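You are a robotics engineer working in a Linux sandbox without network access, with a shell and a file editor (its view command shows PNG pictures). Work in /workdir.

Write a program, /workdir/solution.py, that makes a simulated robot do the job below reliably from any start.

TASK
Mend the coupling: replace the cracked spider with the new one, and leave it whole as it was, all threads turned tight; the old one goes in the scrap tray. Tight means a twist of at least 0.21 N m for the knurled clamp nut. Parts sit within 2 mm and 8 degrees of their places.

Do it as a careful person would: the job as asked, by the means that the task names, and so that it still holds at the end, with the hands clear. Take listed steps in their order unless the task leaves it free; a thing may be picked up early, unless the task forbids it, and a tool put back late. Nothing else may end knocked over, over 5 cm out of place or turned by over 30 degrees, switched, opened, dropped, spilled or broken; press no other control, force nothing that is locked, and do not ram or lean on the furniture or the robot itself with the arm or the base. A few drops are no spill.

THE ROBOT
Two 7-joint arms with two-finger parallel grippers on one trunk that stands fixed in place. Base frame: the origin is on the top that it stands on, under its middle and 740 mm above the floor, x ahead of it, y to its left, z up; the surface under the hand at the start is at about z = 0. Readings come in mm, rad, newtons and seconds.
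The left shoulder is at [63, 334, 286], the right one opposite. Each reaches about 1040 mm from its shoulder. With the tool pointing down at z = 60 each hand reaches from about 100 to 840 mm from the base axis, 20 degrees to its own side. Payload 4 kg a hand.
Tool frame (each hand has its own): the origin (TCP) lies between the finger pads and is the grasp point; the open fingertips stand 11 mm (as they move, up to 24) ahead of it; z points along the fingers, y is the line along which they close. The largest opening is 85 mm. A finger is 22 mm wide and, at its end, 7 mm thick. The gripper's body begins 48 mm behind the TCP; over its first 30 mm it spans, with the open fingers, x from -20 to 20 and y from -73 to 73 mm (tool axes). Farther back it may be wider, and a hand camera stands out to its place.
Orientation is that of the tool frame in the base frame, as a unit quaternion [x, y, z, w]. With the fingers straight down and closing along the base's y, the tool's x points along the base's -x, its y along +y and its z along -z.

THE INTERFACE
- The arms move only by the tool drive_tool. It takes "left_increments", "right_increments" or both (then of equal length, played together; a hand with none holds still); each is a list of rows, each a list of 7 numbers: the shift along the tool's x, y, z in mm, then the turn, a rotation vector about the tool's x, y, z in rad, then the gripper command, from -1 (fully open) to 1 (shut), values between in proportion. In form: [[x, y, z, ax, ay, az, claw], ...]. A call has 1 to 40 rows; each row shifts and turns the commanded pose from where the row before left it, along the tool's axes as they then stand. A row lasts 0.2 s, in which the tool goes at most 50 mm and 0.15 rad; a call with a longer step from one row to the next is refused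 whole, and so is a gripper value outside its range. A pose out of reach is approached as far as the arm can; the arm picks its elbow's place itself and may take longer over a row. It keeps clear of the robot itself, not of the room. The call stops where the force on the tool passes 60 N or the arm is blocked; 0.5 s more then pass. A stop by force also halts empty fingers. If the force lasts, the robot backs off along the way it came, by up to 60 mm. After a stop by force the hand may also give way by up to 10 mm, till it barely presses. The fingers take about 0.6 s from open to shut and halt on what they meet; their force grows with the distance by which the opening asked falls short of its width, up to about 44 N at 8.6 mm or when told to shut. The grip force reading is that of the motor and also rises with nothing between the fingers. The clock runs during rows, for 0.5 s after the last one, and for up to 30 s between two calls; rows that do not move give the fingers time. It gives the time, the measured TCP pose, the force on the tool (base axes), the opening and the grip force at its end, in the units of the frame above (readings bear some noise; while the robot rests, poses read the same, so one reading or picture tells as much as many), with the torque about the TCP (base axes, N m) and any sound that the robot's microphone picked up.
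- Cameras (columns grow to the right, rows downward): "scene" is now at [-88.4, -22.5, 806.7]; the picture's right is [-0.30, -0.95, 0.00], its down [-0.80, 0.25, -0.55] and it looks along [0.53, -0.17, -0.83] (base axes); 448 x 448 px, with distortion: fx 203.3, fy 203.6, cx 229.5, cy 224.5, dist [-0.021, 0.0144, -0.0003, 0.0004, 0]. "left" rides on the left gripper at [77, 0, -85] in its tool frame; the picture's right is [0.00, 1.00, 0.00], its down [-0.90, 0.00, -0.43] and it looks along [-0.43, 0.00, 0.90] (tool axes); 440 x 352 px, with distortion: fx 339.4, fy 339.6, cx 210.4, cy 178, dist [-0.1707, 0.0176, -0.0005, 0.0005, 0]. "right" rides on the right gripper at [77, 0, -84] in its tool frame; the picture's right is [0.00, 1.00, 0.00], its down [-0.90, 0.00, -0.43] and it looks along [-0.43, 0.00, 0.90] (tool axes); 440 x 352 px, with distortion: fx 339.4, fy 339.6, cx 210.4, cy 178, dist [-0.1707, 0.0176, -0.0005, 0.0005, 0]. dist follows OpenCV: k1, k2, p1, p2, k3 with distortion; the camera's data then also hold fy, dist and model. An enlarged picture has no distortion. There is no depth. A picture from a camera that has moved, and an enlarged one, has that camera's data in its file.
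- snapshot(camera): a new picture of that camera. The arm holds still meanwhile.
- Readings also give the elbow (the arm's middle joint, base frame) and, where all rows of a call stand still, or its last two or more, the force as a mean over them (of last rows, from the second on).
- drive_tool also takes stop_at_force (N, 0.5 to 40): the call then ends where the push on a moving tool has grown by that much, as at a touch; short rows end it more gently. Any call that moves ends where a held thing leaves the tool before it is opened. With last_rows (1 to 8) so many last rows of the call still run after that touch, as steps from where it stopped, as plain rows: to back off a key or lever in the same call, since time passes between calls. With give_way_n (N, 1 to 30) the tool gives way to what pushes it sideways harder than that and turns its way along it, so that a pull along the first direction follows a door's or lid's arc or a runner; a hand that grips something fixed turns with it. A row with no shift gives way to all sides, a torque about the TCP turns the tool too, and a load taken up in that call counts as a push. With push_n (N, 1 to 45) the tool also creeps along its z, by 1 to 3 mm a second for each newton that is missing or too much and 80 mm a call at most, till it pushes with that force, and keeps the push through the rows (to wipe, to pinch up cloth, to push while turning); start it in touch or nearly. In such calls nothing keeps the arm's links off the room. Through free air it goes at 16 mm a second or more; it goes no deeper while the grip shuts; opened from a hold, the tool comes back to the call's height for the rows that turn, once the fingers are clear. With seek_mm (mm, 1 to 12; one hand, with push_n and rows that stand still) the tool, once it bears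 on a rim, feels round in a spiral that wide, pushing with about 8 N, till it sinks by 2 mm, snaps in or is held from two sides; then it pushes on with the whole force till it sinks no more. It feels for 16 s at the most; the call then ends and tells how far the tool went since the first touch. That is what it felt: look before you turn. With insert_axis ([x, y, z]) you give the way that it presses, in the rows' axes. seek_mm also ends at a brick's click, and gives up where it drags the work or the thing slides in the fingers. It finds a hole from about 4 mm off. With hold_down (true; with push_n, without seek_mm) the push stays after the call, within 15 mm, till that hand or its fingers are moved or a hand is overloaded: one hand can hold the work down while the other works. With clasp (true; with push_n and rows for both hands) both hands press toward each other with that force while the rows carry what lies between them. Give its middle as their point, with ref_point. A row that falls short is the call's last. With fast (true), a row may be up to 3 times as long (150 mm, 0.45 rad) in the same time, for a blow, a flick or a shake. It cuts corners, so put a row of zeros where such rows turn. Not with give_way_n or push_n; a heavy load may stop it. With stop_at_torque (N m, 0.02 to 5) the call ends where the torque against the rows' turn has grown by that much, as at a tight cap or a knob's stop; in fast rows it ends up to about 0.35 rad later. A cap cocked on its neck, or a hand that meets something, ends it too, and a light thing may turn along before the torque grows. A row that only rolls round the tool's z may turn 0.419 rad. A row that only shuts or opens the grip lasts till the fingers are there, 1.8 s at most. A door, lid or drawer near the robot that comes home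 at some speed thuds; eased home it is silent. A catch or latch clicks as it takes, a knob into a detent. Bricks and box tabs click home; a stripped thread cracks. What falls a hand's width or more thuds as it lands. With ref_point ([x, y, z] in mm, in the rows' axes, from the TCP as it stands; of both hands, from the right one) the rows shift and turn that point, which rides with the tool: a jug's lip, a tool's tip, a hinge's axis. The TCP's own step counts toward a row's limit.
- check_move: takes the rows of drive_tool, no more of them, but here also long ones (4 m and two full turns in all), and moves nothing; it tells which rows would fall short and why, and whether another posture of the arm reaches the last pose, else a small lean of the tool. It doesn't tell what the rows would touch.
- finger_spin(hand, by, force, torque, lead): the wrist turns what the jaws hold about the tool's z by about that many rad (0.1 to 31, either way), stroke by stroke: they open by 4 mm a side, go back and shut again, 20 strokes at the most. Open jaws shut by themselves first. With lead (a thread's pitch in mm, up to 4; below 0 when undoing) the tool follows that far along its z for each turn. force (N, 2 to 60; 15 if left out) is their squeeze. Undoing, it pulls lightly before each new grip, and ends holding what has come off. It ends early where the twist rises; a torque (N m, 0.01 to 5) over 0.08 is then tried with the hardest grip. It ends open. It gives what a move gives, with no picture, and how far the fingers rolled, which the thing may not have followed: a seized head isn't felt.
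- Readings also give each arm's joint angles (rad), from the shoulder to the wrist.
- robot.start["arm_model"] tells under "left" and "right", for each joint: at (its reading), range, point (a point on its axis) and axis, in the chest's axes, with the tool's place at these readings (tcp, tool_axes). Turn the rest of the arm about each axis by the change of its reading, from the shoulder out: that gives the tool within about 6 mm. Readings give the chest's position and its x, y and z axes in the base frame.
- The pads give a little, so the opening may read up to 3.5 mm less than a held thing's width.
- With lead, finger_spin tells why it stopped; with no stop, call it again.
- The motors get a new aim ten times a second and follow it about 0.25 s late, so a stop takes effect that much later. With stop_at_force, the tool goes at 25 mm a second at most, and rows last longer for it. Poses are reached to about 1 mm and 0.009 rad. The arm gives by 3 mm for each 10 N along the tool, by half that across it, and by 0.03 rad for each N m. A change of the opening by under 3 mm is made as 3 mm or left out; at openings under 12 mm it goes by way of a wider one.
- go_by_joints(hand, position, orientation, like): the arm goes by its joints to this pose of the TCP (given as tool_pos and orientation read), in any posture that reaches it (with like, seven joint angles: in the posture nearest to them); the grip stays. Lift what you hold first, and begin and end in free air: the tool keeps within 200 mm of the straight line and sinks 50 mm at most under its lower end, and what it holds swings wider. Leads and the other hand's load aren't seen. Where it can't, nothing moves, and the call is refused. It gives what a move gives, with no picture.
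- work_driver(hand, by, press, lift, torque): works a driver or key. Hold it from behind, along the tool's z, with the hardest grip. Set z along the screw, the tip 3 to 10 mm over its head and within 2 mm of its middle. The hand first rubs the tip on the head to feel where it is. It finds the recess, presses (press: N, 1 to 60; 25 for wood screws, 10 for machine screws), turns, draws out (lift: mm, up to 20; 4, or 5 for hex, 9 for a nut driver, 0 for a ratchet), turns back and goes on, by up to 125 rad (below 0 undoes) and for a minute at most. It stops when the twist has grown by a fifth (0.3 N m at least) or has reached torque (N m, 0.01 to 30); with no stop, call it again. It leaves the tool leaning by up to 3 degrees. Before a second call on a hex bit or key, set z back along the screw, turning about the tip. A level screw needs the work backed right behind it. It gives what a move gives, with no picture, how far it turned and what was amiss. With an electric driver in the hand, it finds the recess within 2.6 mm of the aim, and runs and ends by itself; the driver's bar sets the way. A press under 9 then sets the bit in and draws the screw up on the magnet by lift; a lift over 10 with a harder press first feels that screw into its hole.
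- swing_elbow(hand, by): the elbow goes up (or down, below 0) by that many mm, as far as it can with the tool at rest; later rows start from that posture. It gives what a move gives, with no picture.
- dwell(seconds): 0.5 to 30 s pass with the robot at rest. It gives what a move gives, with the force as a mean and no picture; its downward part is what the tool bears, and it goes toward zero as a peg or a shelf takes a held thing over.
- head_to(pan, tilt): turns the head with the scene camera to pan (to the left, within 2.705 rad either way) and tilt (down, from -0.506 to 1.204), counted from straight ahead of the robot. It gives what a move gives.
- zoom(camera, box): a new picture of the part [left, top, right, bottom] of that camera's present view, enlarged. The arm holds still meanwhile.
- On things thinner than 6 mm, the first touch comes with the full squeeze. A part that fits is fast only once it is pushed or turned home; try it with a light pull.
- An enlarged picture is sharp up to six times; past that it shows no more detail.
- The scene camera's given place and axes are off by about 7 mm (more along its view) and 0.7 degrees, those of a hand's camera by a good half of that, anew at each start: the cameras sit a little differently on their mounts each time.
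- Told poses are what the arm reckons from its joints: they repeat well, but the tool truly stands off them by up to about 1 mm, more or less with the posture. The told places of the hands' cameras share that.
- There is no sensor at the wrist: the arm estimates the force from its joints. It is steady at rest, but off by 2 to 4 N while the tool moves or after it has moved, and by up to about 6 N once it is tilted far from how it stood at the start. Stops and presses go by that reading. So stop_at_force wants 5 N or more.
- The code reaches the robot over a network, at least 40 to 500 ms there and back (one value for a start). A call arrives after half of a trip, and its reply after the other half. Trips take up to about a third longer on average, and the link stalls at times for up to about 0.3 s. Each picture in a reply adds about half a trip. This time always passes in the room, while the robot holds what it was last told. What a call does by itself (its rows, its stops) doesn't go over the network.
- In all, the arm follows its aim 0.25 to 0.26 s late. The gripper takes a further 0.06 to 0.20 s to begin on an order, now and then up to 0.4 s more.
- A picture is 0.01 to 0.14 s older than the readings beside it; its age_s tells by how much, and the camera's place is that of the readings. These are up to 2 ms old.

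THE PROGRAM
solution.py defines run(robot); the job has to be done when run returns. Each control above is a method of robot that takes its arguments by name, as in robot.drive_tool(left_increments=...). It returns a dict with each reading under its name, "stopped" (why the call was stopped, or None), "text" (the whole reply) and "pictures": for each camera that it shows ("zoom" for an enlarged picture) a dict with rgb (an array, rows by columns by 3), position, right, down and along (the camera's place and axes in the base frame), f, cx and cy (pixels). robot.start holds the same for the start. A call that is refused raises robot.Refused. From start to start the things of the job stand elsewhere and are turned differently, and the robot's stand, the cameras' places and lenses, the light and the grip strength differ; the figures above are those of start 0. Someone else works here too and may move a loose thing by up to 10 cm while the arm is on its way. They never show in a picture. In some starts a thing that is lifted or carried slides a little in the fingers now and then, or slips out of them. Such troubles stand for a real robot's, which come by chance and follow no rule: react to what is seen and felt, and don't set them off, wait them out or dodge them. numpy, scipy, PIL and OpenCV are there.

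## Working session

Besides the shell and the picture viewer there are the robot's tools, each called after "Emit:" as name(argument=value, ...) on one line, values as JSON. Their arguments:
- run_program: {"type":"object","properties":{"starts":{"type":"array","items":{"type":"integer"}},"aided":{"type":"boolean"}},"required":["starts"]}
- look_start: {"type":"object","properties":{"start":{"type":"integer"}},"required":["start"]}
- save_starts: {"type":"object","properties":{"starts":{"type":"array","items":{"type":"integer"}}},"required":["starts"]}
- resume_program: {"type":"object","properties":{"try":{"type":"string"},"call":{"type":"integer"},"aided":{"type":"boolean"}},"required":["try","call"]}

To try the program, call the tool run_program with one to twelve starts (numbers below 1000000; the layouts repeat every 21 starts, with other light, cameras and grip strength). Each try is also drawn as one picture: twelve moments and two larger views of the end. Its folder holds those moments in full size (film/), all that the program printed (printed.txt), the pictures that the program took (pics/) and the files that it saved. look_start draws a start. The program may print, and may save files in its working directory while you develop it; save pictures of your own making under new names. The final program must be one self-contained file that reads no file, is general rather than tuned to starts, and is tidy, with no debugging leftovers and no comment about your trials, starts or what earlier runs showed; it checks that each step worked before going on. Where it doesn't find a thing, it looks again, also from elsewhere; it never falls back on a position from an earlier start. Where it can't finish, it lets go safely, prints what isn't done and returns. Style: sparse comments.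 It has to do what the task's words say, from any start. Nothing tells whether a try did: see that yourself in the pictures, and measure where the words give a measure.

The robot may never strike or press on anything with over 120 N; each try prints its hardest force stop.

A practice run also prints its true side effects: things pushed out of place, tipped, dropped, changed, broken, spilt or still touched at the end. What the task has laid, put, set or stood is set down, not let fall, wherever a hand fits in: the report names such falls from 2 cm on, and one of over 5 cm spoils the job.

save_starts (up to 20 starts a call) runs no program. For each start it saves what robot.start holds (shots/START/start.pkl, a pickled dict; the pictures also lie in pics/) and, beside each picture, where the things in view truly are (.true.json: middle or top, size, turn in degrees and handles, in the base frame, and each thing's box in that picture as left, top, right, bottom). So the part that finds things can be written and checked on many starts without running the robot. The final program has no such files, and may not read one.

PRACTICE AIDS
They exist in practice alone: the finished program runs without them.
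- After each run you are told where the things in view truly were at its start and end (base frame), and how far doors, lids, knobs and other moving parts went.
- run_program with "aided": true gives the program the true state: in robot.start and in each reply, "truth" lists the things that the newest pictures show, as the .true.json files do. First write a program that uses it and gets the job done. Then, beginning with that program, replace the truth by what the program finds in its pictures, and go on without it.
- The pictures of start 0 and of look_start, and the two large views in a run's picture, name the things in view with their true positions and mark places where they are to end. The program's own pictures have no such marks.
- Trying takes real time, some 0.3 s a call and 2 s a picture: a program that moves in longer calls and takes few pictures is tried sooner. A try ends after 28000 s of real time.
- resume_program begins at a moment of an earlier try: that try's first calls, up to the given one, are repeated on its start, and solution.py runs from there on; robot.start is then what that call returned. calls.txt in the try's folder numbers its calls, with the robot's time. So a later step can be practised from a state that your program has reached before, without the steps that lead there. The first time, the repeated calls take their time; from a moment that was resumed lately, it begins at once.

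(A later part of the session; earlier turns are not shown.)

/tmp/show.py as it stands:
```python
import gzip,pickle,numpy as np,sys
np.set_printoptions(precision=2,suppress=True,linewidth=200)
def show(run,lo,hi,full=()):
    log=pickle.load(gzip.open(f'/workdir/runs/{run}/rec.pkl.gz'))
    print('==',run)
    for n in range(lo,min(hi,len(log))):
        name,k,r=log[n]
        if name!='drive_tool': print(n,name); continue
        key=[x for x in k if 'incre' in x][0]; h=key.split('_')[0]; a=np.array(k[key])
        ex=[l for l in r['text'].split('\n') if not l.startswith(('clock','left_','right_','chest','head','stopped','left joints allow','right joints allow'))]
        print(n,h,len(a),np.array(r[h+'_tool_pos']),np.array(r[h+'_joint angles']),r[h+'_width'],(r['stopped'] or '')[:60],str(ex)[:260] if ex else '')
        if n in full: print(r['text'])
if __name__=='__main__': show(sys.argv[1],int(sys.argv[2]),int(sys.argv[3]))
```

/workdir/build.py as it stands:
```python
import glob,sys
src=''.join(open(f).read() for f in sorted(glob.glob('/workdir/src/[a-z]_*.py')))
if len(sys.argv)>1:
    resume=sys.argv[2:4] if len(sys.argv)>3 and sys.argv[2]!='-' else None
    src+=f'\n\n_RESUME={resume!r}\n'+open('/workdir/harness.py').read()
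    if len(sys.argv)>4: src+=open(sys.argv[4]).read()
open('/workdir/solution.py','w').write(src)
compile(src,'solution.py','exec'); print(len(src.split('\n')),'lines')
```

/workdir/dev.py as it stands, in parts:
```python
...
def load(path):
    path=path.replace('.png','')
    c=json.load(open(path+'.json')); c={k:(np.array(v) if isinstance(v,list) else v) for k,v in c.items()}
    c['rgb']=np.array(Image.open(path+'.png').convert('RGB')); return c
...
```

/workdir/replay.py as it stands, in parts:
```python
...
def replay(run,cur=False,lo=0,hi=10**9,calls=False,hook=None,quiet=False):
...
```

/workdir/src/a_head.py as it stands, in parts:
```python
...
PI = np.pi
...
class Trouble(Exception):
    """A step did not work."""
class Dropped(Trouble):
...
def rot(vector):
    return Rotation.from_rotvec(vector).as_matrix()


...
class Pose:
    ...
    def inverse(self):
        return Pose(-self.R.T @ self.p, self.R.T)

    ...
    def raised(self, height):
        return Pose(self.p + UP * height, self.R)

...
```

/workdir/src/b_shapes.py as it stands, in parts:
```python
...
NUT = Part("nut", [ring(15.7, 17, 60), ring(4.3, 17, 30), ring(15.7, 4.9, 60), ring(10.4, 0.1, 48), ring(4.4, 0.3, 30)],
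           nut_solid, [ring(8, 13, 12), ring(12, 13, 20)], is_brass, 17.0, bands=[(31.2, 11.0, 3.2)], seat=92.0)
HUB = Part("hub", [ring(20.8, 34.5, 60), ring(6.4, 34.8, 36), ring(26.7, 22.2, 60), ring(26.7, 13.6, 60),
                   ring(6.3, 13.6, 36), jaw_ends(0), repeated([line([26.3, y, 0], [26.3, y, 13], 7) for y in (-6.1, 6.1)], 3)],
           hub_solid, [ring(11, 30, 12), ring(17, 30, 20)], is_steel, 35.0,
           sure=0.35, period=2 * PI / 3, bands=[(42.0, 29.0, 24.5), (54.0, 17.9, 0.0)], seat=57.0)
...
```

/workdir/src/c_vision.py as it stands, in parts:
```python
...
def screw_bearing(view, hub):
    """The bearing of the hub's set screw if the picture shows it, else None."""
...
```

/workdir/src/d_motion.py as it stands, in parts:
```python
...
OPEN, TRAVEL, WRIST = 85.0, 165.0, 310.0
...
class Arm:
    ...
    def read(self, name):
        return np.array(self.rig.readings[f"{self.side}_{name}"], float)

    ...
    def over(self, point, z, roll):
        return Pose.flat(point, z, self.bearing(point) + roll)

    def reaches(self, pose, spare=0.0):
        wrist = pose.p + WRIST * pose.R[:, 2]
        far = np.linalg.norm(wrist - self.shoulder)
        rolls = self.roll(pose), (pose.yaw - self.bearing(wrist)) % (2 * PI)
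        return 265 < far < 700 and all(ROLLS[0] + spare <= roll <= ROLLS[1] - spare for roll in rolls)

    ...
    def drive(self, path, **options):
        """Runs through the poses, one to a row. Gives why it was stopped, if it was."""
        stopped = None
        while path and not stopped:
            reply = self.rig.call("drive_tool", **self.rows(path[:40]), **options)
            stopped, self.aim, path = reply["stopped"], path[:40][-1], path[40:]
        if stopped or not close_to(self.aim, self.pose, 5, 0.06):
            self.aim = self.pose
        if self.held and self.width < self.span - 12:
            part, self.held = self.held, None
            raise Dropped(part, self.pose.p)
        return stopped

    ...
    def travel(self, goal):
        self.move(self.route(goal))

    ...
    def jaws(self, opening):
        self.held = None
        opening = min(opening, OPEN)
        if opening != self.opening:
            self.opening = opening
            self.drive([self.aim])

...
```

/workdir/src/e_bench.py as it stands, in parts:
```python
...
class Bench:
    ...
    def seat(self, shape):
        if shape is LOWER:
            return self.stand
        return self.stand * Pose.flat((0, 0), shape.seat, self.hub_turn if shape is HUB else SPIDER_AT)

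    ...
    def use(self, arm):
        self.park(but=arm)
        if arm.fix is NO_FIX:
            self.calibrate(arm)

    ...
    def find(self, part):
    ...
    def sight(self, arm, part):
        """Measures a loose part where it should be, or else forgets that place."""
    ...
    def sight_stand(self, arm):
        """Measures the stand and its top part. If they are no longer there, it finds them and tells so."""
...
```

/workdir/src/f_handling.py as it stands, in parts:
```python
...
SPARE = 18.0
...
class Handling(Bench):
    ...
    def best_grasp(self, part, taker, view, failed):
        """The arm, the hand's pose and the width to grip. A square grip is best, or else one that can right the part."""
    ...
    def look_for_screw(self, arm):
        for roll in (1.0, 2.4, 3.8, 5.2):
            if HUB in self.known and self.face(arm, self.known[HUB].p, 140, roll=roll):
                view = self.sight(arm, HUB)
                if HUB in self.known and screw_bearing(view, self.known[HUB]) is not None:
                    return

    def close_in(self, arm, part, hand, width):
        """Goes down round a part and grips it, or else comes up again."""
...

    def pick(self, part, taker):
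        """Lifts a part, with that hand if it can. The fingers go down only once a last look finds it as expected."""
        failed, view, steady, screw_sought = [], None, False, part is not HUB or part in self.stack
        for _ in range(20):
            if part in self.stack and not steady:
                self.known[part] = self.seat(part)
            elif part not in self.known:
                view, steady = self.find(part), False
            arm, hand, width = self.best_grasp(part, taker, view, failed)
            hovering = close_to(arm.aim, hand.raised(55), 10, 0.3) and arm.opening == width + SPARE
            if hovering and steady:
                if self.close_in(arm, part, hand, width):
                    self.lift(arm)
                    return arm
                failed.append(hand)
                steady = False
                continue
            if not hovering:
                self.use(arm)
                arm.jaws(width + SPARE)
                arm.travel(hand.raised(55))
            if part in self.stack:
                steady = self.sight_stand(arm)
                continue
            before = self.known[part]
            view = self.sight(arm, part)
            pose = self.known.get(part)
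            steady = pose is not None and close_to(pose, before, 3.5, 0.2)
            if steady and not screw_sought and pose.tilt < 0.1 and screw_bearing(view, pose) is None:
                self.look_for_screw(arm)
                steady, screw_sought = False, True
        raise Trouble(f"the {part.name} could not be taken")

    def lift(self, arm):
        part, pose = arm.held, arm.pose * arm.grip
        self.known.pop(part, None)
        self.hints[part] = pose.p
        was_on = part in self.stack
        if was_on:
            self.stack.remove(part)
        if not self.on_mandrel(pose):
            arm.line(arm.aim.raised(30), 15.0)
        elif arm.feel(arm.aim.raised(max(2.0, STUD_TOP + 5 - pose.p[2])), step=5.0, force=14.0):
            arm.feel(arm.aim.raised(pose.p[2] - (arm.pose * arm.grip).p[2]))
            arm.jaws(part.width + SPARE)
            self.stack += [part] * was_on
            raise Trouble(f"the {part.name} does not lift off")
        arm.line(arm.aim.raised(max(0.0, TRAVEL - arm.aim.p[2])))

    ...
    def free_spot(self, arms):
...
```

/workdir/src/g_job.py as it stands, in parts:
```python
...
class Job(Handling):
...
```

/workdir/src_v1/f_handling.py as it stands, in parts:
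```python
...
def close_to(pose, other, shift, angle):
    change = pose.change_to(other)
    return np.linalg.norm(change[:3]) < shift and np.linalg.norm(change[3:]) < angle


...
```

```bash
cd /workdir && python3 /tmp/show.py 013_start24 186 198; python3 - <<'E'
import gzip,pickle,numpy as np
log=pickle.load(gzip.open('/workdir/runs/013_start24/rec.pkl.gz'))
for n in (193,194,195): print(n,log[n][2]['text'][:900],'\n')
E
```

```text
== 013_start24
186 check_move
187 right 1 [ 249.4 -149.1  149.8] [-1.89 -0.19 -2.48  2.29 -0.18  0.71  0.8 ] 60.0  
188 right 13 [164.4 -32.7 101.5] [-1.59 -0.41 -2.63  2.21 -0.34  0.61  1.3 ] 60.0  
189 zoom
190 check_move
191 right 3 [164.1 -33.5  65.2] [-1.65 -0.5  -2.7   2.25 -0.45  0.49  1.4 ] 60.0  
192 right 6 [164.2 -33.3  47. ] [-1.67 -0.55 -2.72  2.26 -0.54  0.43  1.49] 60.0  
193 right 1 [164.2 -33.3  47.2] [-1.67 -0.55 -2.72  2.27 -0.53  0.43  1.49] 42.0  
194 right 3 [164.  -33.4  77.5] [-1.59 -0.47 -2.63  2.24 -0.45  0.53  1.42] 31.2 stopped in row 3 (right hand): the held thing left the tool; 
195 right 19 [164.9 -33.3 165.4] [-1.42 -0.28 -2.45  2.12 -0.24  0.83  1.22] 0.0  
196 right 1 [164.9 -33.4 165.1] [-1.42 -0.28 -2.45  2.12 -0.24  0.83  1.22] 45.5  
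197 right 1 [164.9 -33.4 165.1] [-1.42 -0.28 -2.45  2.12 -0.24  0.83  1.22] 85.2  
193 clock: 345.9
left_tool_pos: [383.2, 504.2, 329.9]
left_orientation: [0.971, 0.239, 0.0, -0.002]
left_force: [1.2, -0.4, 0.1]
left_mean force: [1.21, -0.34, 0.04]
left_ft_torque: [0.11, 0.36, 0.12]
left_width: 85.2
left_finger_force: 0.0
left_joint angles: [-0.435, 0.14, 0.07, 1.634, -0.005, 1.37, 0.023]
left_elbow: [111.0, 360.3, 701.9]
right_tool_pos: [164.2, -33.3, 47.2]
right_orientation: [0.495, 0.869, -0.003, 0.0]
right_force: [-0.7, 0.4, 1.1]
right_mean force: [-0.75, 0.29, 1.31]
right_ft_torque: [0.03, -0.26, 0.0]
right_width: 42.0
right_finger_force: 33.5
right_joint angles: [-1.667, -0.545, -2.717, 2.265, -0.534, 0.431, 1.492]
right_elbow: [63.9, -109.1, 644.1]
right joints allow a turn about the tool's z of: [2.443, -1.92]
chest position: [0.1, -0.1, 285.7]
chest axes: [[1.0, 0.0, 0.0], [0.0, 1.0, 0.0], [0.0, 0.0, 1.0]]
head pan, tilt: [-0.504, 0.935] 

194 clock: 347.3
left_tool_pos: [383.2, 504.2, 329.8]
left_orientation: [0.971, 0.239, -0.001, -0.002]
left_force: [1.2, -0.3, -0.1]
left_ft_torque: [0.11, 0.36, 0.12]
left_width: 85.2
left_finger_force: 0.0
left_joint angles: [-0.435, 0.14, 0.07, 1.634, -0.005, 1.37, 0.023]
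left_elbow: [111.0, 360.3, 701.9]
right_tool_pos: [164.0, -33.4, 77.5]
right_orientation: [0.495, 0.869, -0.002, 0.0]
right_force: [-1.3, 1.9, -0.1]
right_ft_torque: [-0.15, -0.09, -0.3]
right_width: 31.2
right_finger_force: 0.1
right_joint angles: [-1.593, -0.471, -2.628, 2.239, -0.454, 0.534, 1.422]
right_elbow: [47.1, -136.0, 658.9]
right joints allow a turn about the tool's z of: [2.618, -1.92]
chest position: [0.1, -0.1, 285.7]
chest axes: [[1.0, 0.0, 0.0], [0.0, 1.0, 0.0], [0.0, 0.0, 1.0]]
head pan, tilt: [-0.504, 0.935]
stopped in row 3 (right hand): the held thing left the tool; the commanded pose is now the meas 

195 clock: 351.8
left_tool_pos: [383.2, 504.2, 329.8]
left_orientation: [0.971, 0.239, -0.001, -0.002]
left_force: [1.2, -0.4, 0.1]
left_ft_torque: [0.11, 0.36, 0.13]
left_width: 85.2
left_finger_force: 0.2
left_joint angles: [-0.435, 0.14, 0.07, 1.634, -0.005, 1.37, 0.023]
left_elbow: [111.0, 360.3, 701.9]
right_tool_pos: [164.9, -33.3, 165.4]
right_orientation: [0.495, 0.869, -0.002, -0.001]
right_force: [-1.2, -0.6, -0.6]
right_ft_torque: [0.03, -0.18, -0.09]
right_width: 0.0
right_finger_force: 26.8
right_joint angles: [-1.417, -0.278, -2.45, 2.115, -0.241, 0.827, 1.218]
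right_elbow: [25.0, -215.0, 689.0]
right joints allow a turn about the tool's z of: [3.84, -2.094]
chest position: [0.1, -0.1, 285.7]
chest axes: [[1.0, 0.0, 0.0], [0.0, 1.0, 0.0], [0.0, 0.0, 1.0]]
head pan, tilt: [-0.504, 0.935] 
```

```bash
cd /workdir && python3 - <<'E'
s=open('src/f_handling.py').read()
a=s.index('    def pick(self, part, taker):'); b=s.index('    def lift(self, arm):')
s=s[:a]+'''    def pick(self, part, taker):
        """Lifts a part, with that hand if it can. The fingers go down only once a last look finds it as expected."""
        failed, view, screw_sought = [], None, part is not HUB or part in self.stack
        for _ in range(9):
            if part in self.stack:
                self.known[part] = self.seat(part)
            elif part not in self.known:
                view = self.find(part)
            expected = self.known[part]
            arm, hand, width = self.best_grasp(part, taker, view, failed)
            self.use(arm)
            arm.jaws(width + SPARE)
            arm.travel(hand.raised(55))
            if part not in self.stack:
                view = self.sight(arm, part)
            elif not self.sight_stand(arm):
                continue
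            pose = self.known.get(part)
            if pose is None or not close_to(pose, expected, 3.5, 0.2):
                continue
            if not screw_sought and pose.tilt < 0.1 and screw_bearing(view, pose) is None:
                self.look_for_screw(arm)
                screw_sought = True
            elif self.close_in(arm, part, pose * expected.inverse() * hand, width):
                self.lift(arm)
                return arm
            else:
                failed.append(hand)
        raise Trouble(f"the {part.name} could not be taken")

'''+s[b:]
open('src/f_handling.py','w').write(s)
s=open('src/d_motion.py').read()
s=s.replace("if self.held and self.width < self.span - 12:","if self.held and self.width < self.span - (3 if \"left the tool\" in (stopped or \"\") else 12):")
open('src/d_motion.py','w').write(s)
E
cat > x_slip.py <<'E'

_slide_on, _fell = Job.slide_on, []
def _slip(job, arm, turns, depth):
    part = arm.held
    if part in _fell or part not in _FALL:
        return _slide_on(job, arm, turns, depth)
    _fell.append(part)
    rng = np.random.default_rng(int(abs(job.rig.robot.start['right_tool_pos'][0]) * 10) + len(_fell) + _SEED)
    spot = job.free_spot([arm])
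    spot = spot + (job.stand.p[:2] - spot) * rng.uniform(0, 0.35)
    hand = arm.over(spot, rng.uniform(130, 170), rng.uniform(2, 4.3)) * Pose([0, 0, 0], rot([rng.uniform(-.1, .1), rng.choice([-1, 1]) * rng.uniform(0.3, 0.6), 0]))
    if not arm.reaches(hand): hand = arm.over(spot, 165, PI)
    arm.travel(hand); arm.jaws(OPEN)
    raise Dropped(part, arm.pose.p)
Job.slide_on, _FALL, _SEED = _slip, (HUB, NUT), 0
E
python3 build.py dev - - x_slip.py
```

```text
1612 lines
```

Emit:
run_program(starts=[26,15,25,29,34,39,14,18,10,22], aided=true)

```text
start 26: the program ran to its end; ended at 864 s after 540 calls; force stops 0; side effects: none; picture: runs/014_start26/film.png
truly, at the start (base frame, mm): coupling stand middle [351.0, -157.0, 52.0], turned -152.0 degrees; new spider middle [169.0, -347.0, 20.0], turned -109.0 degrees; upper coupling hub middle [351.0, -157.0, 74.0], turned -92.0 degrees; knurled clamp nut middle [351.0, -157.0, 100.0], turned -152.0 degrees; scrap top [440.0, -365.0, 4.0], turned -90.0 degrees; coupling leaflet middle [609.0, -285.0, 133.0], turned -90.0 degrees; limiter leaflet middle [609.0, 185.0, 133.0], turned -90.0 degrees; scrap tray middle [440.0, -365.0, 13.0], turned -90.0 degrees; limiter stand middle [320.0, 60.0, 40.0], turned -90.0 degrees; pressure plate middle [425.0, 220.0, 27.0], turned -55.0 degrees; parts board middle [247.0, -403.0, 10.0], turned -91.0 degrees; plate sprocket middle [335.0, 220.0, 27.0], turned -90.0 degrees
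truly, at the end (base frame, mm): coupling stand middle [351.0, -157.0, 52.0], turned -152.0 degrees; new spider middle [351.0, -157.0, 62.0], turned -32.0 degrees; upper coupling hub middle [351.0, -157.0, 74.0], turned 149.0 degrees; knurled clamp nut middle [351.0, -157.0, 100.0], turned 99.0 degrees; cracked spider middle [442.0, -365.0, 12.0], turned 180.0 degrees; scrap top [440.0, -365.0, 4.0], turned -90.0 degrees; scrap tray middle [440.0, -365.0, 13.0], turned -90.0 degrees; parts board middle [247.0, -410.0, 10.0], turned -90.0 degrees; friction lining middle [335.0, 310.0, 26.0], turned -90.0 degrees; knurled adjusting nut middle [425.0, 310.0, 20.0], turned -90.0 degrees; wooden mallet middle [530.0, 485.0, 30.0], turned -2.0 degrees; lid middle [650.0, 710.0, 153.0], turned -78.0 degrees; bronze centre bush middle [245.0, 310.0, 27.0], turned -90.0 degrees; coupling leaflet middle [609.0, -285.0, 133.0], turned -90.0 degrees; parts board middle [335.0, 265.0, 14.0], turned -90.0 degrees; pressure plate middle [425.0, 220.0, 27.0], turned -55.0 degrees
Trouble: the hub slipped out of the fingers.
Trouble: the nut slipped out of the fingers.
The coupling is mended.
calls 540 clock 864.0

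start 15: the program ran to its end; ended at 2415 s after 1388 calls; force stops 0; side effects: none; picture: runs/014_start15/film.png
truly, at the start (base frame, mm): coupling stand middle [300.0, -156.0, 52.0], turned -98.0 degrees; new spider middle [158.0, -310.0, 16.0], turned -167.0 degrees; upper coupling hub middle [300.0, -156.0, 74.0], turned -38.0 degrees; knurled clamp nut middle [300.0, -156.0, 100.0], turned -98.0 degrees; scrap top [440.0, -365.0, 4.0], turned -90.0 degrees; scrap tray middle [440.0, -365.0, 13.0], turned -90.0 degrees; coupling leaflet middle [613.0, -273.0, 133.0], turned -89.0 degrees; parts board middle [253.0, -396.0, 10.0], turned -89.0 degrees; limiter leaflet middle [609.0, 185.0, 133.0], turned -90.0 degrees; limiter stand middle [320.0, 60.0, 40.0], turned -90.0 degrees; pressure plate middle [425.0, 220.0, 27.0], turned -55.0 degrees; plate sprocket middle [335.0, 220.0, 27.0], turned -90.0 degrees
truly, at the end (base frame, mm): coupling stand middle [300.0, -156.0, 52.0], turned -98.0 degrees; upper coupling hub middle [300.0, -156.0, 75.0], turned -157.0 degrees; knurled clamp nut middle [168.0, -84.0, 9.0], turned -179.0 degrees; cracked spider middle [442.0, -365.0, 12.0], turned -180.0 degrees; scrap top [440.0, -365.0, 4.0], turned -90.0 degrees; scrap tray middle [440.0, -365.0, 13.0], turned -90.0 degrees; friction lining middle [335.0, 310.0, 26.0], turned -90.0 degrees; parts board middle [253.0, -396.0, 10.0], turned -89.0 degrees; knurled adjusting nut middle [425.0, 310.0, 20.0], turned -90.0 degrees; wooden mallet middle [530.0, 485.0, 30.0], turned -2.0 degrees; bronze centre bush middle [245.0, 310.0, 27.0], turned -90.0 degrees; parts board middle [335.0, 265.0, 14.0], turned -90.0 degrees; coupling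 leaflet middle [613.0, -273.0, 133.0], turned -89.0 degrees; pressure plate middle [425.0, 220.0, 27.0], turned -55.0 degrees; plate sprocket middle [335.0, 220.0, 27.0], turned -90.0 degrees; friction lining middle [245.0, 220.0, 26.0], turned -90.0 degrees
Trouble: the left arm did not get where it should.
Trouble: the hub slipped out of the fingers.
Trouble: the nut slipped out of the fingers.
Trouble: the nut does not sit right in the fingers.
Trouble: the nut does not sit right in the fingers.
Trouble: the nut does not sit right in the fingers.
Trouble: the nut does not sit right in the fingers.
Trouble: the nut does not sit right in the fingers.
Trouble: the nut does not sit right in the fingers.
Trouble: the nut does not sit right in the fingers.
Not done: tighten the nut.
calls 1388 clock 2414.7

start 25: the program ran to its end; ended at 423 s after 209 calls; force stops 0; side effects: none; picture: runs/014_start25/film.png
truly, at the start (base frame, mm): coupling stand middle [371.0, -155.0, 52.0], turned -115.0 degrees; new spider middle [209.0, -443.0, 20.0], turned -88.0 degrees; upper coupling hub middle [371.0, -155.0, 74.0], turned -55.0 degrees; knurled clamp nut middle [371.0, -155.0, 100.0], turned -115.0 degrees; scrap top [440.0, -365.0, 4.0], turned -90.0 degrees; limiter leaflet middle [609.0, 185.0, 133.0], turned -90.0 degrees; coupling leaflet middle [612.0, -288.0, 133.0], turned -89.0 degrees; limiter stand middle [320.0, 60.0, 40.0], turned -90.0 degrees; pressure plate middle [425.0, 220.0, 27.0], turned -55.0 degrees; parts board middle [259.0, -412.0, 10.0], turned -77.0 degrees; scrap tray middle [440.0, -365.0, 13.0], turned -90.0 degrees; plate sprocket middle [335.0, 220.0, 27.0], turned -90.0 degrees
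truly, at the end (base frame, mm): 
Trouble: the hub slipped out of the fingers.
Trouble: the hub lies out of reach.
Trouble: the hub lies out of reach.
Trouble: the hub lies out of reach.
Trouble: the hub lies out of reach.
Trouble: the hub lies out of reach.
Trouble: the hub lies out of reach.
Trouble: the hub lies out of reach.
Not done: fit the hub; tighten the nut.
calls 209 clock 423.3

start 29: the program ran to its end; ended at 689 s after 425 calls; force stops 0; side effects: none; picture: runs/014_start29/film.png
truly, at the start (base frame, mm): coupling stand middle [191.0, 16.0, 52.0], turned -133.0 degrees; new spider middle [345.0, 45.0, 8.0], turned 12.0 degrees; upper coupling hub middle [191.0, 16.0, 74.0], turned -73.0 degrees; knurled clamp nut middle [191.0, 16.0, 100.0], turned -133.0 degrees; cracked spider middle [191.0, 16.0, 62.0], turned -133.0 degrees; scrap top [390.0, -215.0, 4.0], turned -90.0 degrees; coupling leaflet middle [559.0, -135.0, 133.0], turned -90.0 degrees; scrap tray middle [390.0, -215.0, 13.0], turned -90.0 degrees; limiter stand middle [270.0, 210.0, 40.0], turned -90.0 degrees; limiter leaflet middle [559.0, 335.0, 133.0], turned -90.0 degrees; parts board middle [225.0, -215.0, 10.0], turned -90.0 degrees; pressure plate middle [375.0, 370.0, 27.0], turned -55.0 degrees; plate sprocket middle [285.0, 370.0, 27.0], turned -90.0 degrees; friction lining middle [195.0, 370.0, 26.0], turned -90.0 degrees
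truly, at the end (base frame, mm): coupling stand middle [191.0, 16.0, 52.0], turned -133.0 degrees; new spider middle [191.0, 16.0, 62.0], turned 45.0 degrees; upper coupling hub middle [191.0, 16.0, 74.0], turned -75.0 degrees; knurled clamp nut middle [191.0, 16.0, 100.0], turned -170.0 degrees; cracked spider middle [392.0, -216.0, 12.0], turned -180.0 degrees; scrap top [390.0, -215.0, 4.0], turned -90.0 degrees; knurled adjusting nut middle [375.0, 460.0, 20.0], turned -90.0 degrees; friction lining middle [285.0, 460.0, 26.0], turned -90.0 degrees; pressure plate middle [375.0, 370.0, 27.0], turned -55.0 degrees; plate sprocket middle [285.0, 370.0, 27.0], turned -90.0 degrees; limiter leaflet middle [559.0, 335.0, 133.0], turned -90.0 degrees; parts board middle [285.0, 415.0, 14.0], turned -90.0 degrees; wooden mallet middle [480.0, 635.0, 30.0], turned -2.0 degrees; friction lining middle [195.0, 370.0, 26.0], turned -90.0 degrees; scrap tray middle [390.0, -215.0, 13.0], turned -90.0 degrees; limiter stand middle [270.0, 210.0, 40.0], turned -90.0 degrees
Trouble: the hub slipped out of the fingers.
Trouble: the nut slipped out of the fingers.
The coupling is mended.
calls 425 clock 688.6

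start 34: the program ran to its end; ended at 1002 s after 649 calls; force stops 0; side effects: none; picture: runs/014_start34/film.png
truly, at the start (base frame, mm): coupling stand middle [404.0, -124.0, 52.0], turned -97.0 degrees; new spider middle [330.0, -321.0, 20.0], turned 135.0 degrees; upper coupling hub middle [404.0, -124.0, 74.0], turned -37.0 degrees; knurled clamp nut middle [404.0, -124.0, 100.0], turned -97.0 degrees; cracked spider middle [404.0, -124.0, 62.0], turned -97.0 degrees; scrap top [440.0, -365.0, 4.0], turned -90.0 degrees; coupling leaflet middle [610.0, -289.0, 133.0], turned -90.0 degrees; limiter stand middle [320.0, 60.0, 40.0], turned -90.0 degrees; scrap tray middle [440.0, -365.0, 13.0], turned -90.0 degrees; limiter leaflet middle [609.0, 185.0, 133.0], turned -90.0 degrees; pressure plate middle [425.0, 220.0, 27.0], turned -55.0 degrees; plate sprocket middle [335.0, 220.0, 27.0], turned -90.0 degrees; parts board middle [246.0, -352.0, 10.0], turned -117.0 degrees; friction lining middle [245.0, 220.0, 26.0], turned -90.0 degrees; parts board middle [335.0, 265.0, 14.0], turned -90.0 degrees
truly, at the end (base frame, mm): coupling stand middle [404.0, -124.0, 52.0], turned -97.0 degrees; new spider middle [404.0, -124.0, 62.0], turned 142.0 degrees; upper coupling hub middle [404.0, -124.0, 74.0], turned -38.0 degrees; knurled clamp nut middle [404.0, -124.0, 100.0], turned -85.0 degrees; cracked spider middle [441.0, -366.0, 12.0], turned -180.0 degrees; scrap top [440.0, -365.0, 4.0], turned -90.0 degrees; scrap tray middle [440.0, -365.0, 13.0], turned -90.0 degrees; friction lining middle [335.0, 310.0, 26.0], turned -90.0 degrees; knurled adjusting nut middle [425.0, 310.0, 20.0], turned -90.0 degrees; wooden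 mallet middle [530.0, 485.0, 30.0], turned -2.0 degrees; lid middle [650.0, 710.0, 153.0], turned -78.0 degrees; parts board middle [246.0, -352.0, 10.0], turned -117.0 degrees; bronze centre bush middle [245.0, 310.0, 27.0], turned -90.0 degrees; coupling leaflet middle [610.0, -289.0, 133.0], turned -90.0 degrees; parts board middle [335.0, 265.0, 14.0], turned -90.0 degrees; pressure plate middle [425.0, 220.0, 27.0], turned -55.0 degrees
Trouble: the hub slipped out of the fingers.
Trouble: the nut slipped out of the fingers.
Trouble: the nut slipped out of the fingers.
Trouble: the nut does not sit right in the fingers.
Trouble: the nut slipped out of the fingers.
The coupling is mended.
calls 649 clock 1001.6

start 39: the program ran to its end; ended at 1430 s after 539 calls; force stops 0; side effects: none; picture: runs/014_start39/film.png
truly, at the start (base frame, mm): coupling stand middle [186.0, 110.0, 52.0], turned -102.0 degrees; new spider middle [236.0, -134.0, 17.0], turned 79.0 degrees; upper coupling hub middle [186.0, 110.0, 74.0], turned -42.0 degrees; knurled clamp nut middle [186.0, 110.0, 100.0], turned -102.0 degrees; scrap top [335.0, 107.0, 4.0], turned 90.0 degrees; limiter leaflet middle [559.0, 435.0, 133.0], turned -90.0 degrees; coupling leaflet middle [543.0, -80.0, 133.0], turned -93.0 degrees; pressure plate middle [375.0, 470.0, 27.0], turned -55.0 degrees; limiter stand middle [270.0, 310.0, 40.0], turned -90.0 degrees; parts board middle [322.0, -162.0, 10.0], turned -98.0 degrees; plate sprocket middle [285.0, 470.0, 27.0], turned -90.0 degrees; scrap tray middle [335.0, 107.0, 13.0], turned 90.0 degrees; knurled adjusting nut middle [375.0, 560.0, 20.0], turned -90.0 degrees; parts board middle [285.0, 515.0, 14.0],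 turned -90.0 degrees; friction lining middle [285.0, 560.0, 26.0], turned -90.0 degrees
truly, at the end (base frame, mm): coupling stand middle [186.0, 110.0, 52.0], turned -102.0 degrees; new spider middle [186.0, 111.0, 62.0], turned -163.0 degrees; upper coupling hub middle [413.0, -185.0, 25.0], turned 13.0 degrees; knurled clamp nut middle [171.0, -24.0, 9.0], turned -45.0 degrees; cracked spider middle [336.0, 106.0, 12.0], turned -180.0 degrees; scrap top [335.0, 107.0, 4.0], turned 90.0 degrees; pressure plate middle [375.0, 470.0, 27.0], turned -55.0 degrees; limiter leaflet middle [559.0, 435.0, 133.0], turned -90.0 degrees; knurled adjusting nut middle [375.0, 560.0, 20.0], turned -90.0 degrees; plate sprocket middle [285.0, 470.0, 27.0], turned -90.0 degrees; friction lining middle [285.0, 560.0, 26.0], turned -90.0 degrees; parts board middle [285.0, 515.0, 14.0], turned -90.0 degrees; limiter stand middle [270.0, 310.0, 40.0], turned -90.0 degrees; wooden mallet middle [480.0, 735.0, 30.0], turned -2.0 degrees
Trouble: the hub slipped out of the fingers.
Trouble: the hub could not be taken.
Trouble: the hub could not be taken.
Trouble: the hub could not be taken.
Trouble: the hub could not be taken.
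Trouble: the hub could not be taken.
Trouble: the hub could not be taken.
Trouble: the hub could not be taken.
Not done: fit the hub; tighten the nut.
calls 539 clock 1429.7

start 14: the program ran to its end; ended at 965 s after 463 calls; force stops 0; side effects: none; picture: runs/014_start14/film.png
truly, at the start (base frame, mm): coupling stand middle [125.0, -142.0, 52.0], turned -149.0 degrees; new spider middle [354.0, -155.0, 8.0], turned -122.0 degrees; upper coupling hub middle [125.0, -142.0, 74.0], turned -89.0 degrees; knurled clamp nut middle [125.0, -142.0, 100.0], turned -149.0 degrees; scrap top [390.0, -365.0, 4.0], turned -90.0 degrees; limiter leaflet middle [559.0, 185.0, 133.0], turned -90.0 degrees; coupling leaflet middle [564.0, -277.0, 133.0], turned -90.0 degrees; scrap tray middle [390.0, -365.0, 13.0], turned -90.0 degrees; limiter stand middle [270.0, 60.0, 40.0], turned -90.0 degrees; pressure plate middle [375.0, 220.0, 27.0], turned -55.0 degrees; parts board middle [225.0, -365.0, 10.0], turned -90.0 degrees; plate sprocket middle [285.0, 220.0, 27.0], turned -90.0 degrees
truly, at the end (base frame, mm): coupling stand middle [125.0, -142.0, 52.0], turned -149.0 degrees; new spider middle [125.0, -143.0, 62.0], turned -149.0 degrees; upper coupling hub middle [125.0, -143.0, 74.0], turned -88.0 degrees; knurled clamp nut middle [125.0, -142.0, 100.0], turned 132.0 degrees; cracked spider middle [393.0, -366.0, 12.0], turned -180.0 degrees; scrap top [390.0, -365.0, 4.0], turned -90.0 degrees; wooden mallet middle [480.0, 485.0, 30.0], turned -2.0 degrees; scrap tray middle [390.0, -365.0, 13.0], turned -90.0 degrees; knurled adjusting nut middle [375.0, 310.0, 20.0], turned -90.0 degrees; friction lining middle [285.0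, 310.0, 26.0], turned -90.0 degrees; coupling leaflet middle [564.0, -277.0, 133.0], turned -90.0 degrees; parts board middle [225.0, -365.0, 10.0], turned -90.0 degrees; bronze centre bush middle [195.0, 310.0, 27.0], turned -90.0 degrees; parts board middle [285.0, 265.0, 14.0], turned -90.0 degrees; pressure plate middle [375.0, 220.0, 27.0], turned -55.0 degrees; plate sprocket middle [285.0, 220.0, 27.0], turned -90.0 degrees
Trouble: the hub slipped out of the fingers.
Trouble: the nut slipped out of the fingers.
Trouble: the left arm did not get where it should.
The coupling is mended.
calls 463 clock 964.6

start 18: the program ran to its end; ended at 1429 s after 706 calls; force stops 0; side effects: none; picture: runs/014_start18/film.png
truly, at the start (base frame, mm): coupling stand middle [186.0, 110.0, 52.0], turned -102.0 degrees; new spider middle [236.0, -134.0, 17.0], turned 79.0 degrees; upper coupling hub middle [186.0, 110.0, 74.0], turned -42.0 degrees; knurled clamp nut middle [186.0, 110.0, 100.0], turned -102.0 degrees; cracked spider middle [186.0, 110.0, 62.0], turned -102.0 degrees; scrap top [335.0, 107.0, 4.0], turned 90.0 degrees; coupling leaflet middle [543.0, -80.0, 133.0], turned -93.0 degrees; parts board middle [322.0, -162.0, 10.0], turned -98.0 degrees; scrap tray middle [335.0, 107.0, 13.0], turned 90.0 degrees; limiter stand middle [270.0, 310.0, 40.0], turned -90.0 degrees; limiter leaflet middle [559.0, 435.0, 133.0], turned -90.0 degrees; plate sprocket middle [285.0, 470.0, 27.0], turned -90.0 degrees; pressure plate middle [375.0, 470.0, 27.0], turned -55.0 degrees
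truly, at the end (base frame, mm): 
Trouble: the right arm did not get where it should.
Trouble: the new spider slipped out of the fingers.
Trouble: the hub slipped out of the fingers.
Trouble: the nut slipped out of the fingers.
Trouble: the nut could not be taken.
Trouble: the nut could not be taken.
Trouble: the nut could not be taken.
Trouble: the nut could not be taken.
Trouble: the nut could not be taken.
Trouble: the nut could not be taken.
Trouble: the nut could not be taken.
Not done: tighten the nut.
calls 706 clock 1428.5

start 10: the program ran to its end; ended at 1312 s after 569 calls; force stops 0; side effects: none; picture: runs/014_start10/film.png
truly, at the start (base frame, mm): coupling stand middle [347.0, 98.0, 52.0], turned -115.0 degrees; new spider middle [352.0, -166.0, 20.0], turned -39.0 degrees; upper coupling hub middle [347.0, 98.0, 74.0], turned -55.0 degrees; knurled clamp nut middle [347.0, 98.0, 100.0], turned -115.0 degrees; cracked spider middle [347.0, 98.0, 62.0], turned -115.0 degrees; scrap top [172.0, 86.0, 4.0], turned -105.0 degrees; coupling leaflet middle [552.0, -51.0, 133.0], turned -93.0 degrees; parts board middle [346.0, -137.0, 10.0], turned -90.0 degrees; limiter stand middle [270.0, 310.0, 40.0], turned -90.0 degrees; limiter leaflet middle [559.0, 435.0, 133.0], turned -90.0 degrees; pressure plate middle [375.0, 470.0, 27.0], turned -55.0 degrees; scrap tray middle [172.0, 86.0, 13.0], turned -105.0 degrees; plate sprocket middle [285.0, 470.0, 27.0], turned -90.0 degrees
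truly, at the end (base frame, mm): coupling stand middle [347.0, 98.0, 52.0], turned -115.0 degrees; new spider middle [348.0, 98.0, 62.0], turned 5.0 degrees; upper coupling hub middle [114.0, 277.0, 18.0], turned 51.0 degrees; knurled clamp nut middle [197.0, -60.0, 9.0], turned -36.0 degrees; cracked spider middle [170.0, 83.0, 12.0], turned -15.0 degrees; scrap top [170.0, 82.0, 4.0], turned -105.0 degrees; pressure plate middle [375.0, 470.0, 27.0], turned -55.0 degrees; limiter leaflet middle [559.0, 435.0, 133.0], turned -90.0 degrees; knurled adjusting nut middle [375.0, 560.0, 20.0], turned -90.0 degrees; plate sprocket middle [285.0, 470.0, 27.0], turned -90.0 degrees; friction lining middle [285.0, 560.0, 26.0], turned -90.0 degrees; parts board middle [285.0, 515.0, 14.0], turned -90.0 degrees; limiter stand middle [270.0, 310.0, 40.0], turned -90.0 degrees; wooden mallet middle [480.0, 735.0, 30.0], turned -2.0 degrees
Trouble: the hub slipped out of the fingers.
Trouble: the right arm did not get where it should.
Trouble: the right arm did not get where it should.
Trouble: the hub could not be taken.
Trouble: the hub could not be taken.
Trouble: the hub could not be taken.
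Trouble: the hub could not be taken.
Trouble: the hub could not be taken.
Not done: fit the hub; tighten the nut.
calls 569 clock 1311.7

start 22: the program ran to its end; ended at 937 s after 535 calls; force stops 0; side effects: none; picture: runs/014_start22/film.png
truly, at the start (base frame, mm): coupling stand middle [245.0, -145.0, 52.0], turned -143.0 degrees; new spider middle [268.0, -331.0, 20.0], turned -171.0 degrees; upper coupling hub middle [245.0, -145.0, 74.0], turned -83.0 degrees; knurled clamp nut middle [245.0, -145.0, 100.0], turned -143.0 degrees; cracked spider middle [245.0, -145.0, 62.0], turned -143.0 degrees; scrap top [440.0, -365.0, 4.0], turned -90.0 degrees; coupling leaflet middle [609.0, -343.0, 133.0], turned -91.0 degrees; limiter stand middle [320.0, 60.0, 40.0], turned -90.0 degrees; scrap tray middle [440.0, -365.0, 13.0], turned -90.0 degrees; plate sprocket middle [335.0, 220.0, 27.0], turned -90.0 degrees; pressure plate middle [425.0, 220.0, 27.0], turned -55.0 degrees; limiter leaflet middle [609.0, 185.0, 133.0], turned -90.0 degrees; parts board middle [254.0, -361.0, 10.0], turned -103.0 degrees; friction lining middle [245.0, 220.0, 26.0], turned -90.0 degrees
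truly, at the end (base frame, mm): coupling stand middle [245.0, -145.0, 52.0], turned -143.0 degrees; new spider middle [245.0, -145.0, 62.0], turned -144.0 degrees; upper coupling hub middle [244.0, -145.0, 74.0], turned -84.0 degrees; knurled clamp nut middle [245.0, -145.0, 100.0], turned 81.0 degrees; cracked spider middle [442.0, -367.0, 12.0], turned 180.0 degrees; scrap top [440.0, -365.0, 4.0], turned -90.0 degrees; scrap tray middle [440.0, -365.0, 13.0], turned -90.0 degrees; friction lining middle [335.0, 310.0, 26.0], turned -90.0 degrees; knurled adjusting nut middle [425.0, 310.0, 20.0], turned -90.0 degrees; coupling leaflet middle [609.0, -343.0, 133.0], turned -91.0 degrees; wooden mallet middle [530.0, 485.0, 30.0], turned -2.0 degrees; parts board middle [253.0, -364.0, 10.0], turned -102.0 degrees; bronze centre bush middle [245.0, 310.0, 27.0], turned -90.0 degrees; parts board middle [335.0, 265.0, 14.0], turned -90.0 degrees; pressure plate middle [425.0, 220.0, 27.0], turned -55.0 degrees; plate sprocket middle [335.0, 220.0, 27.0], turned -90.0 degrees
Trouble: the hub slipped out of the fingers.
Trouble: the right arm did not get where it should.
Trouble: the nut slipped out of the fingers.
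The coupling is mended.
calls 535 clock 937.3
```

```bash
cd /workdir && for s in 15 25 39 18 10 14 22 26 34 29; do echo $s; done | xargs -P 2 -I{} sh -c "timeout 560 python3 replay.py 014_start{} 0 520 > /tmp/r14_{}.txt 2>&1" & sleep 570; ls -la /tmp/r14_*
```

```text
-rw-r--r-- 1 agent agent 5769 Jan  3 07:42 /tmp/r14_10.txt
-rw-r--r-- 1 agent agent 8052 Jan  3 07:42 /tmp/r14_14.txt
-rw-r--r-- 1 agent agent 7165 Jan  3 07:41 /tmp/r14_15.txt
-rw-r--r-- 1 agent agent 9744 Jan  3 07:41 /tmp/r14_18.txt
-rw-r--r-- 1 agent agent 7634 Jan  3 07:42 /tmp/r14_22.txt
-rw-r--r-- 1 agent agent 6951 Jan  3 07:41 /tmp/r14_25.txt
-rw-r--r-- 1 agent agent 8204 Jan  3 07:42 /tmp/r14_26.txt
-rw-r--r-- 1 agent agent 7064 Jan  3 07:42 /tmp/r14_29.txt
-rw-r--r-- 1 agent agent 6089 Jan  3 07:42 /tmp/r14_34.txt
-rw-r--r-- 1 agent agent 7225 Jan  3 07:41 /tmp/r14_39.txt
```

```bash
cd /workdir && for s in 15 25 39; do echo == $s; tail -n 12 /tmp/r14_$s.txt | cut -c1-200; done
```

```text
== 15
187   357     r n32 d[ 0.2  0.1 60. ] r-0.00 -> [ 299.8 -155.3   77.1] F[-0.3 -0.3  0.8] T0.15 w56.0 stopped in row 32 (right hand): the force on the tool changed by as much as ["right joints allow a 
188   359 check_seat right new spider
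191     0   measure new spider -> ([ 299.8 -156.2   53.9] y-68.3 t0.4, 0.75) TRUE [300.0, -156.0, 62.0] y-98.0 t0
191     0 put_on hub
191     0 fetch hub right
191     0 pick hub right
192     0   best_grasp -> (right, [ 431.  -126.    46.6] y-135.0 t0.0, 42.00)
195     0   measure hub -> ([ 431.9 -125.6    0.4] y-44.2 t0.4, 0.93) TRUE [431.0, -126.0, 18.0] y-44.0 t0
195     0 close_in right hub [ 432.2 -125.7   46.9] y-134.2 t0.4 42.00
198   374 lift right
200   377 slide_on right (0.00) 57.00
diverged at 201: drive_tool vs check_move
== 25
177   348     r n32 d[-0.1  0.5 60.1] r-0.00 -> [ 372.4 -154.6   77.1] F[-0.4 -1.4  0.8] T-0.06 w56.1 stopped in row 32 (right hand): the force on the tool changed by as much as ["right joints allow a
178   349 check_seat right new spider
181     0   measure new spider -> ([ 372.4 -154.    54.1] y-84.8 t0.4, 0.79) TRUE [372.0, -155.0, 62.0] y-55.0 t0
181     0 put_on hub
181     0 fetch hub right
181     0 pick hub right
182     0   best_grasp -> (right, [446.  -27.   46.6] y-135.0 t0.0, 42.00)
185     0   measure hub -> ([445.2 -26.8   0.5] y-45.1 t0.5, 0.92) TRUE [445.0, -27.0, 18.0] y-44.0 t0
185     0 close_in right hub [445.1 -27.2  47.1] y-135.1 t0.5 42.00
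188   368 lift right
190   371 slide_on right (0.00) 57.00
diverged at 191: drive_tool vs check_move
== 39
183   403     r n32 d[ 0.8 -0.3 60.3] r0.00 -> [185.6 111.   77. ] F[-0.1  1.7 -0.4] T0.12 w56.0 stopped in row 32 (right hand): the force on the tool changed by as much as ["right joints allow a turn
184   404 check_seat right new spider
187     0   measure new spider -> ([186.4 110.5  53.3] y-72.6 t0.6, 0.76) TRUE [186.0, 111.0, 62.0] y-163.0 t0
187     0 put_on hub
187     0 fetch hub right
187     0 pick hub right
188     0   best_grasp -> (right, [260.   -6.   46.6] y-105.0 t0.0, 42.00)
191     0   measure hub -> ([260.2  -6.2   0.8] y-14.9 t0.5, 0.93) TRUE [260.0, -6.0, 18.0] y-14.0 t0
191     0 close_in right hub [260.4  -5.8  47.4] y-104.9 t0.5 42.00
194   423 lift right
196   427 slide_on right (0.00) 57.00
diverged at 197: drive_tool vs check_move
```

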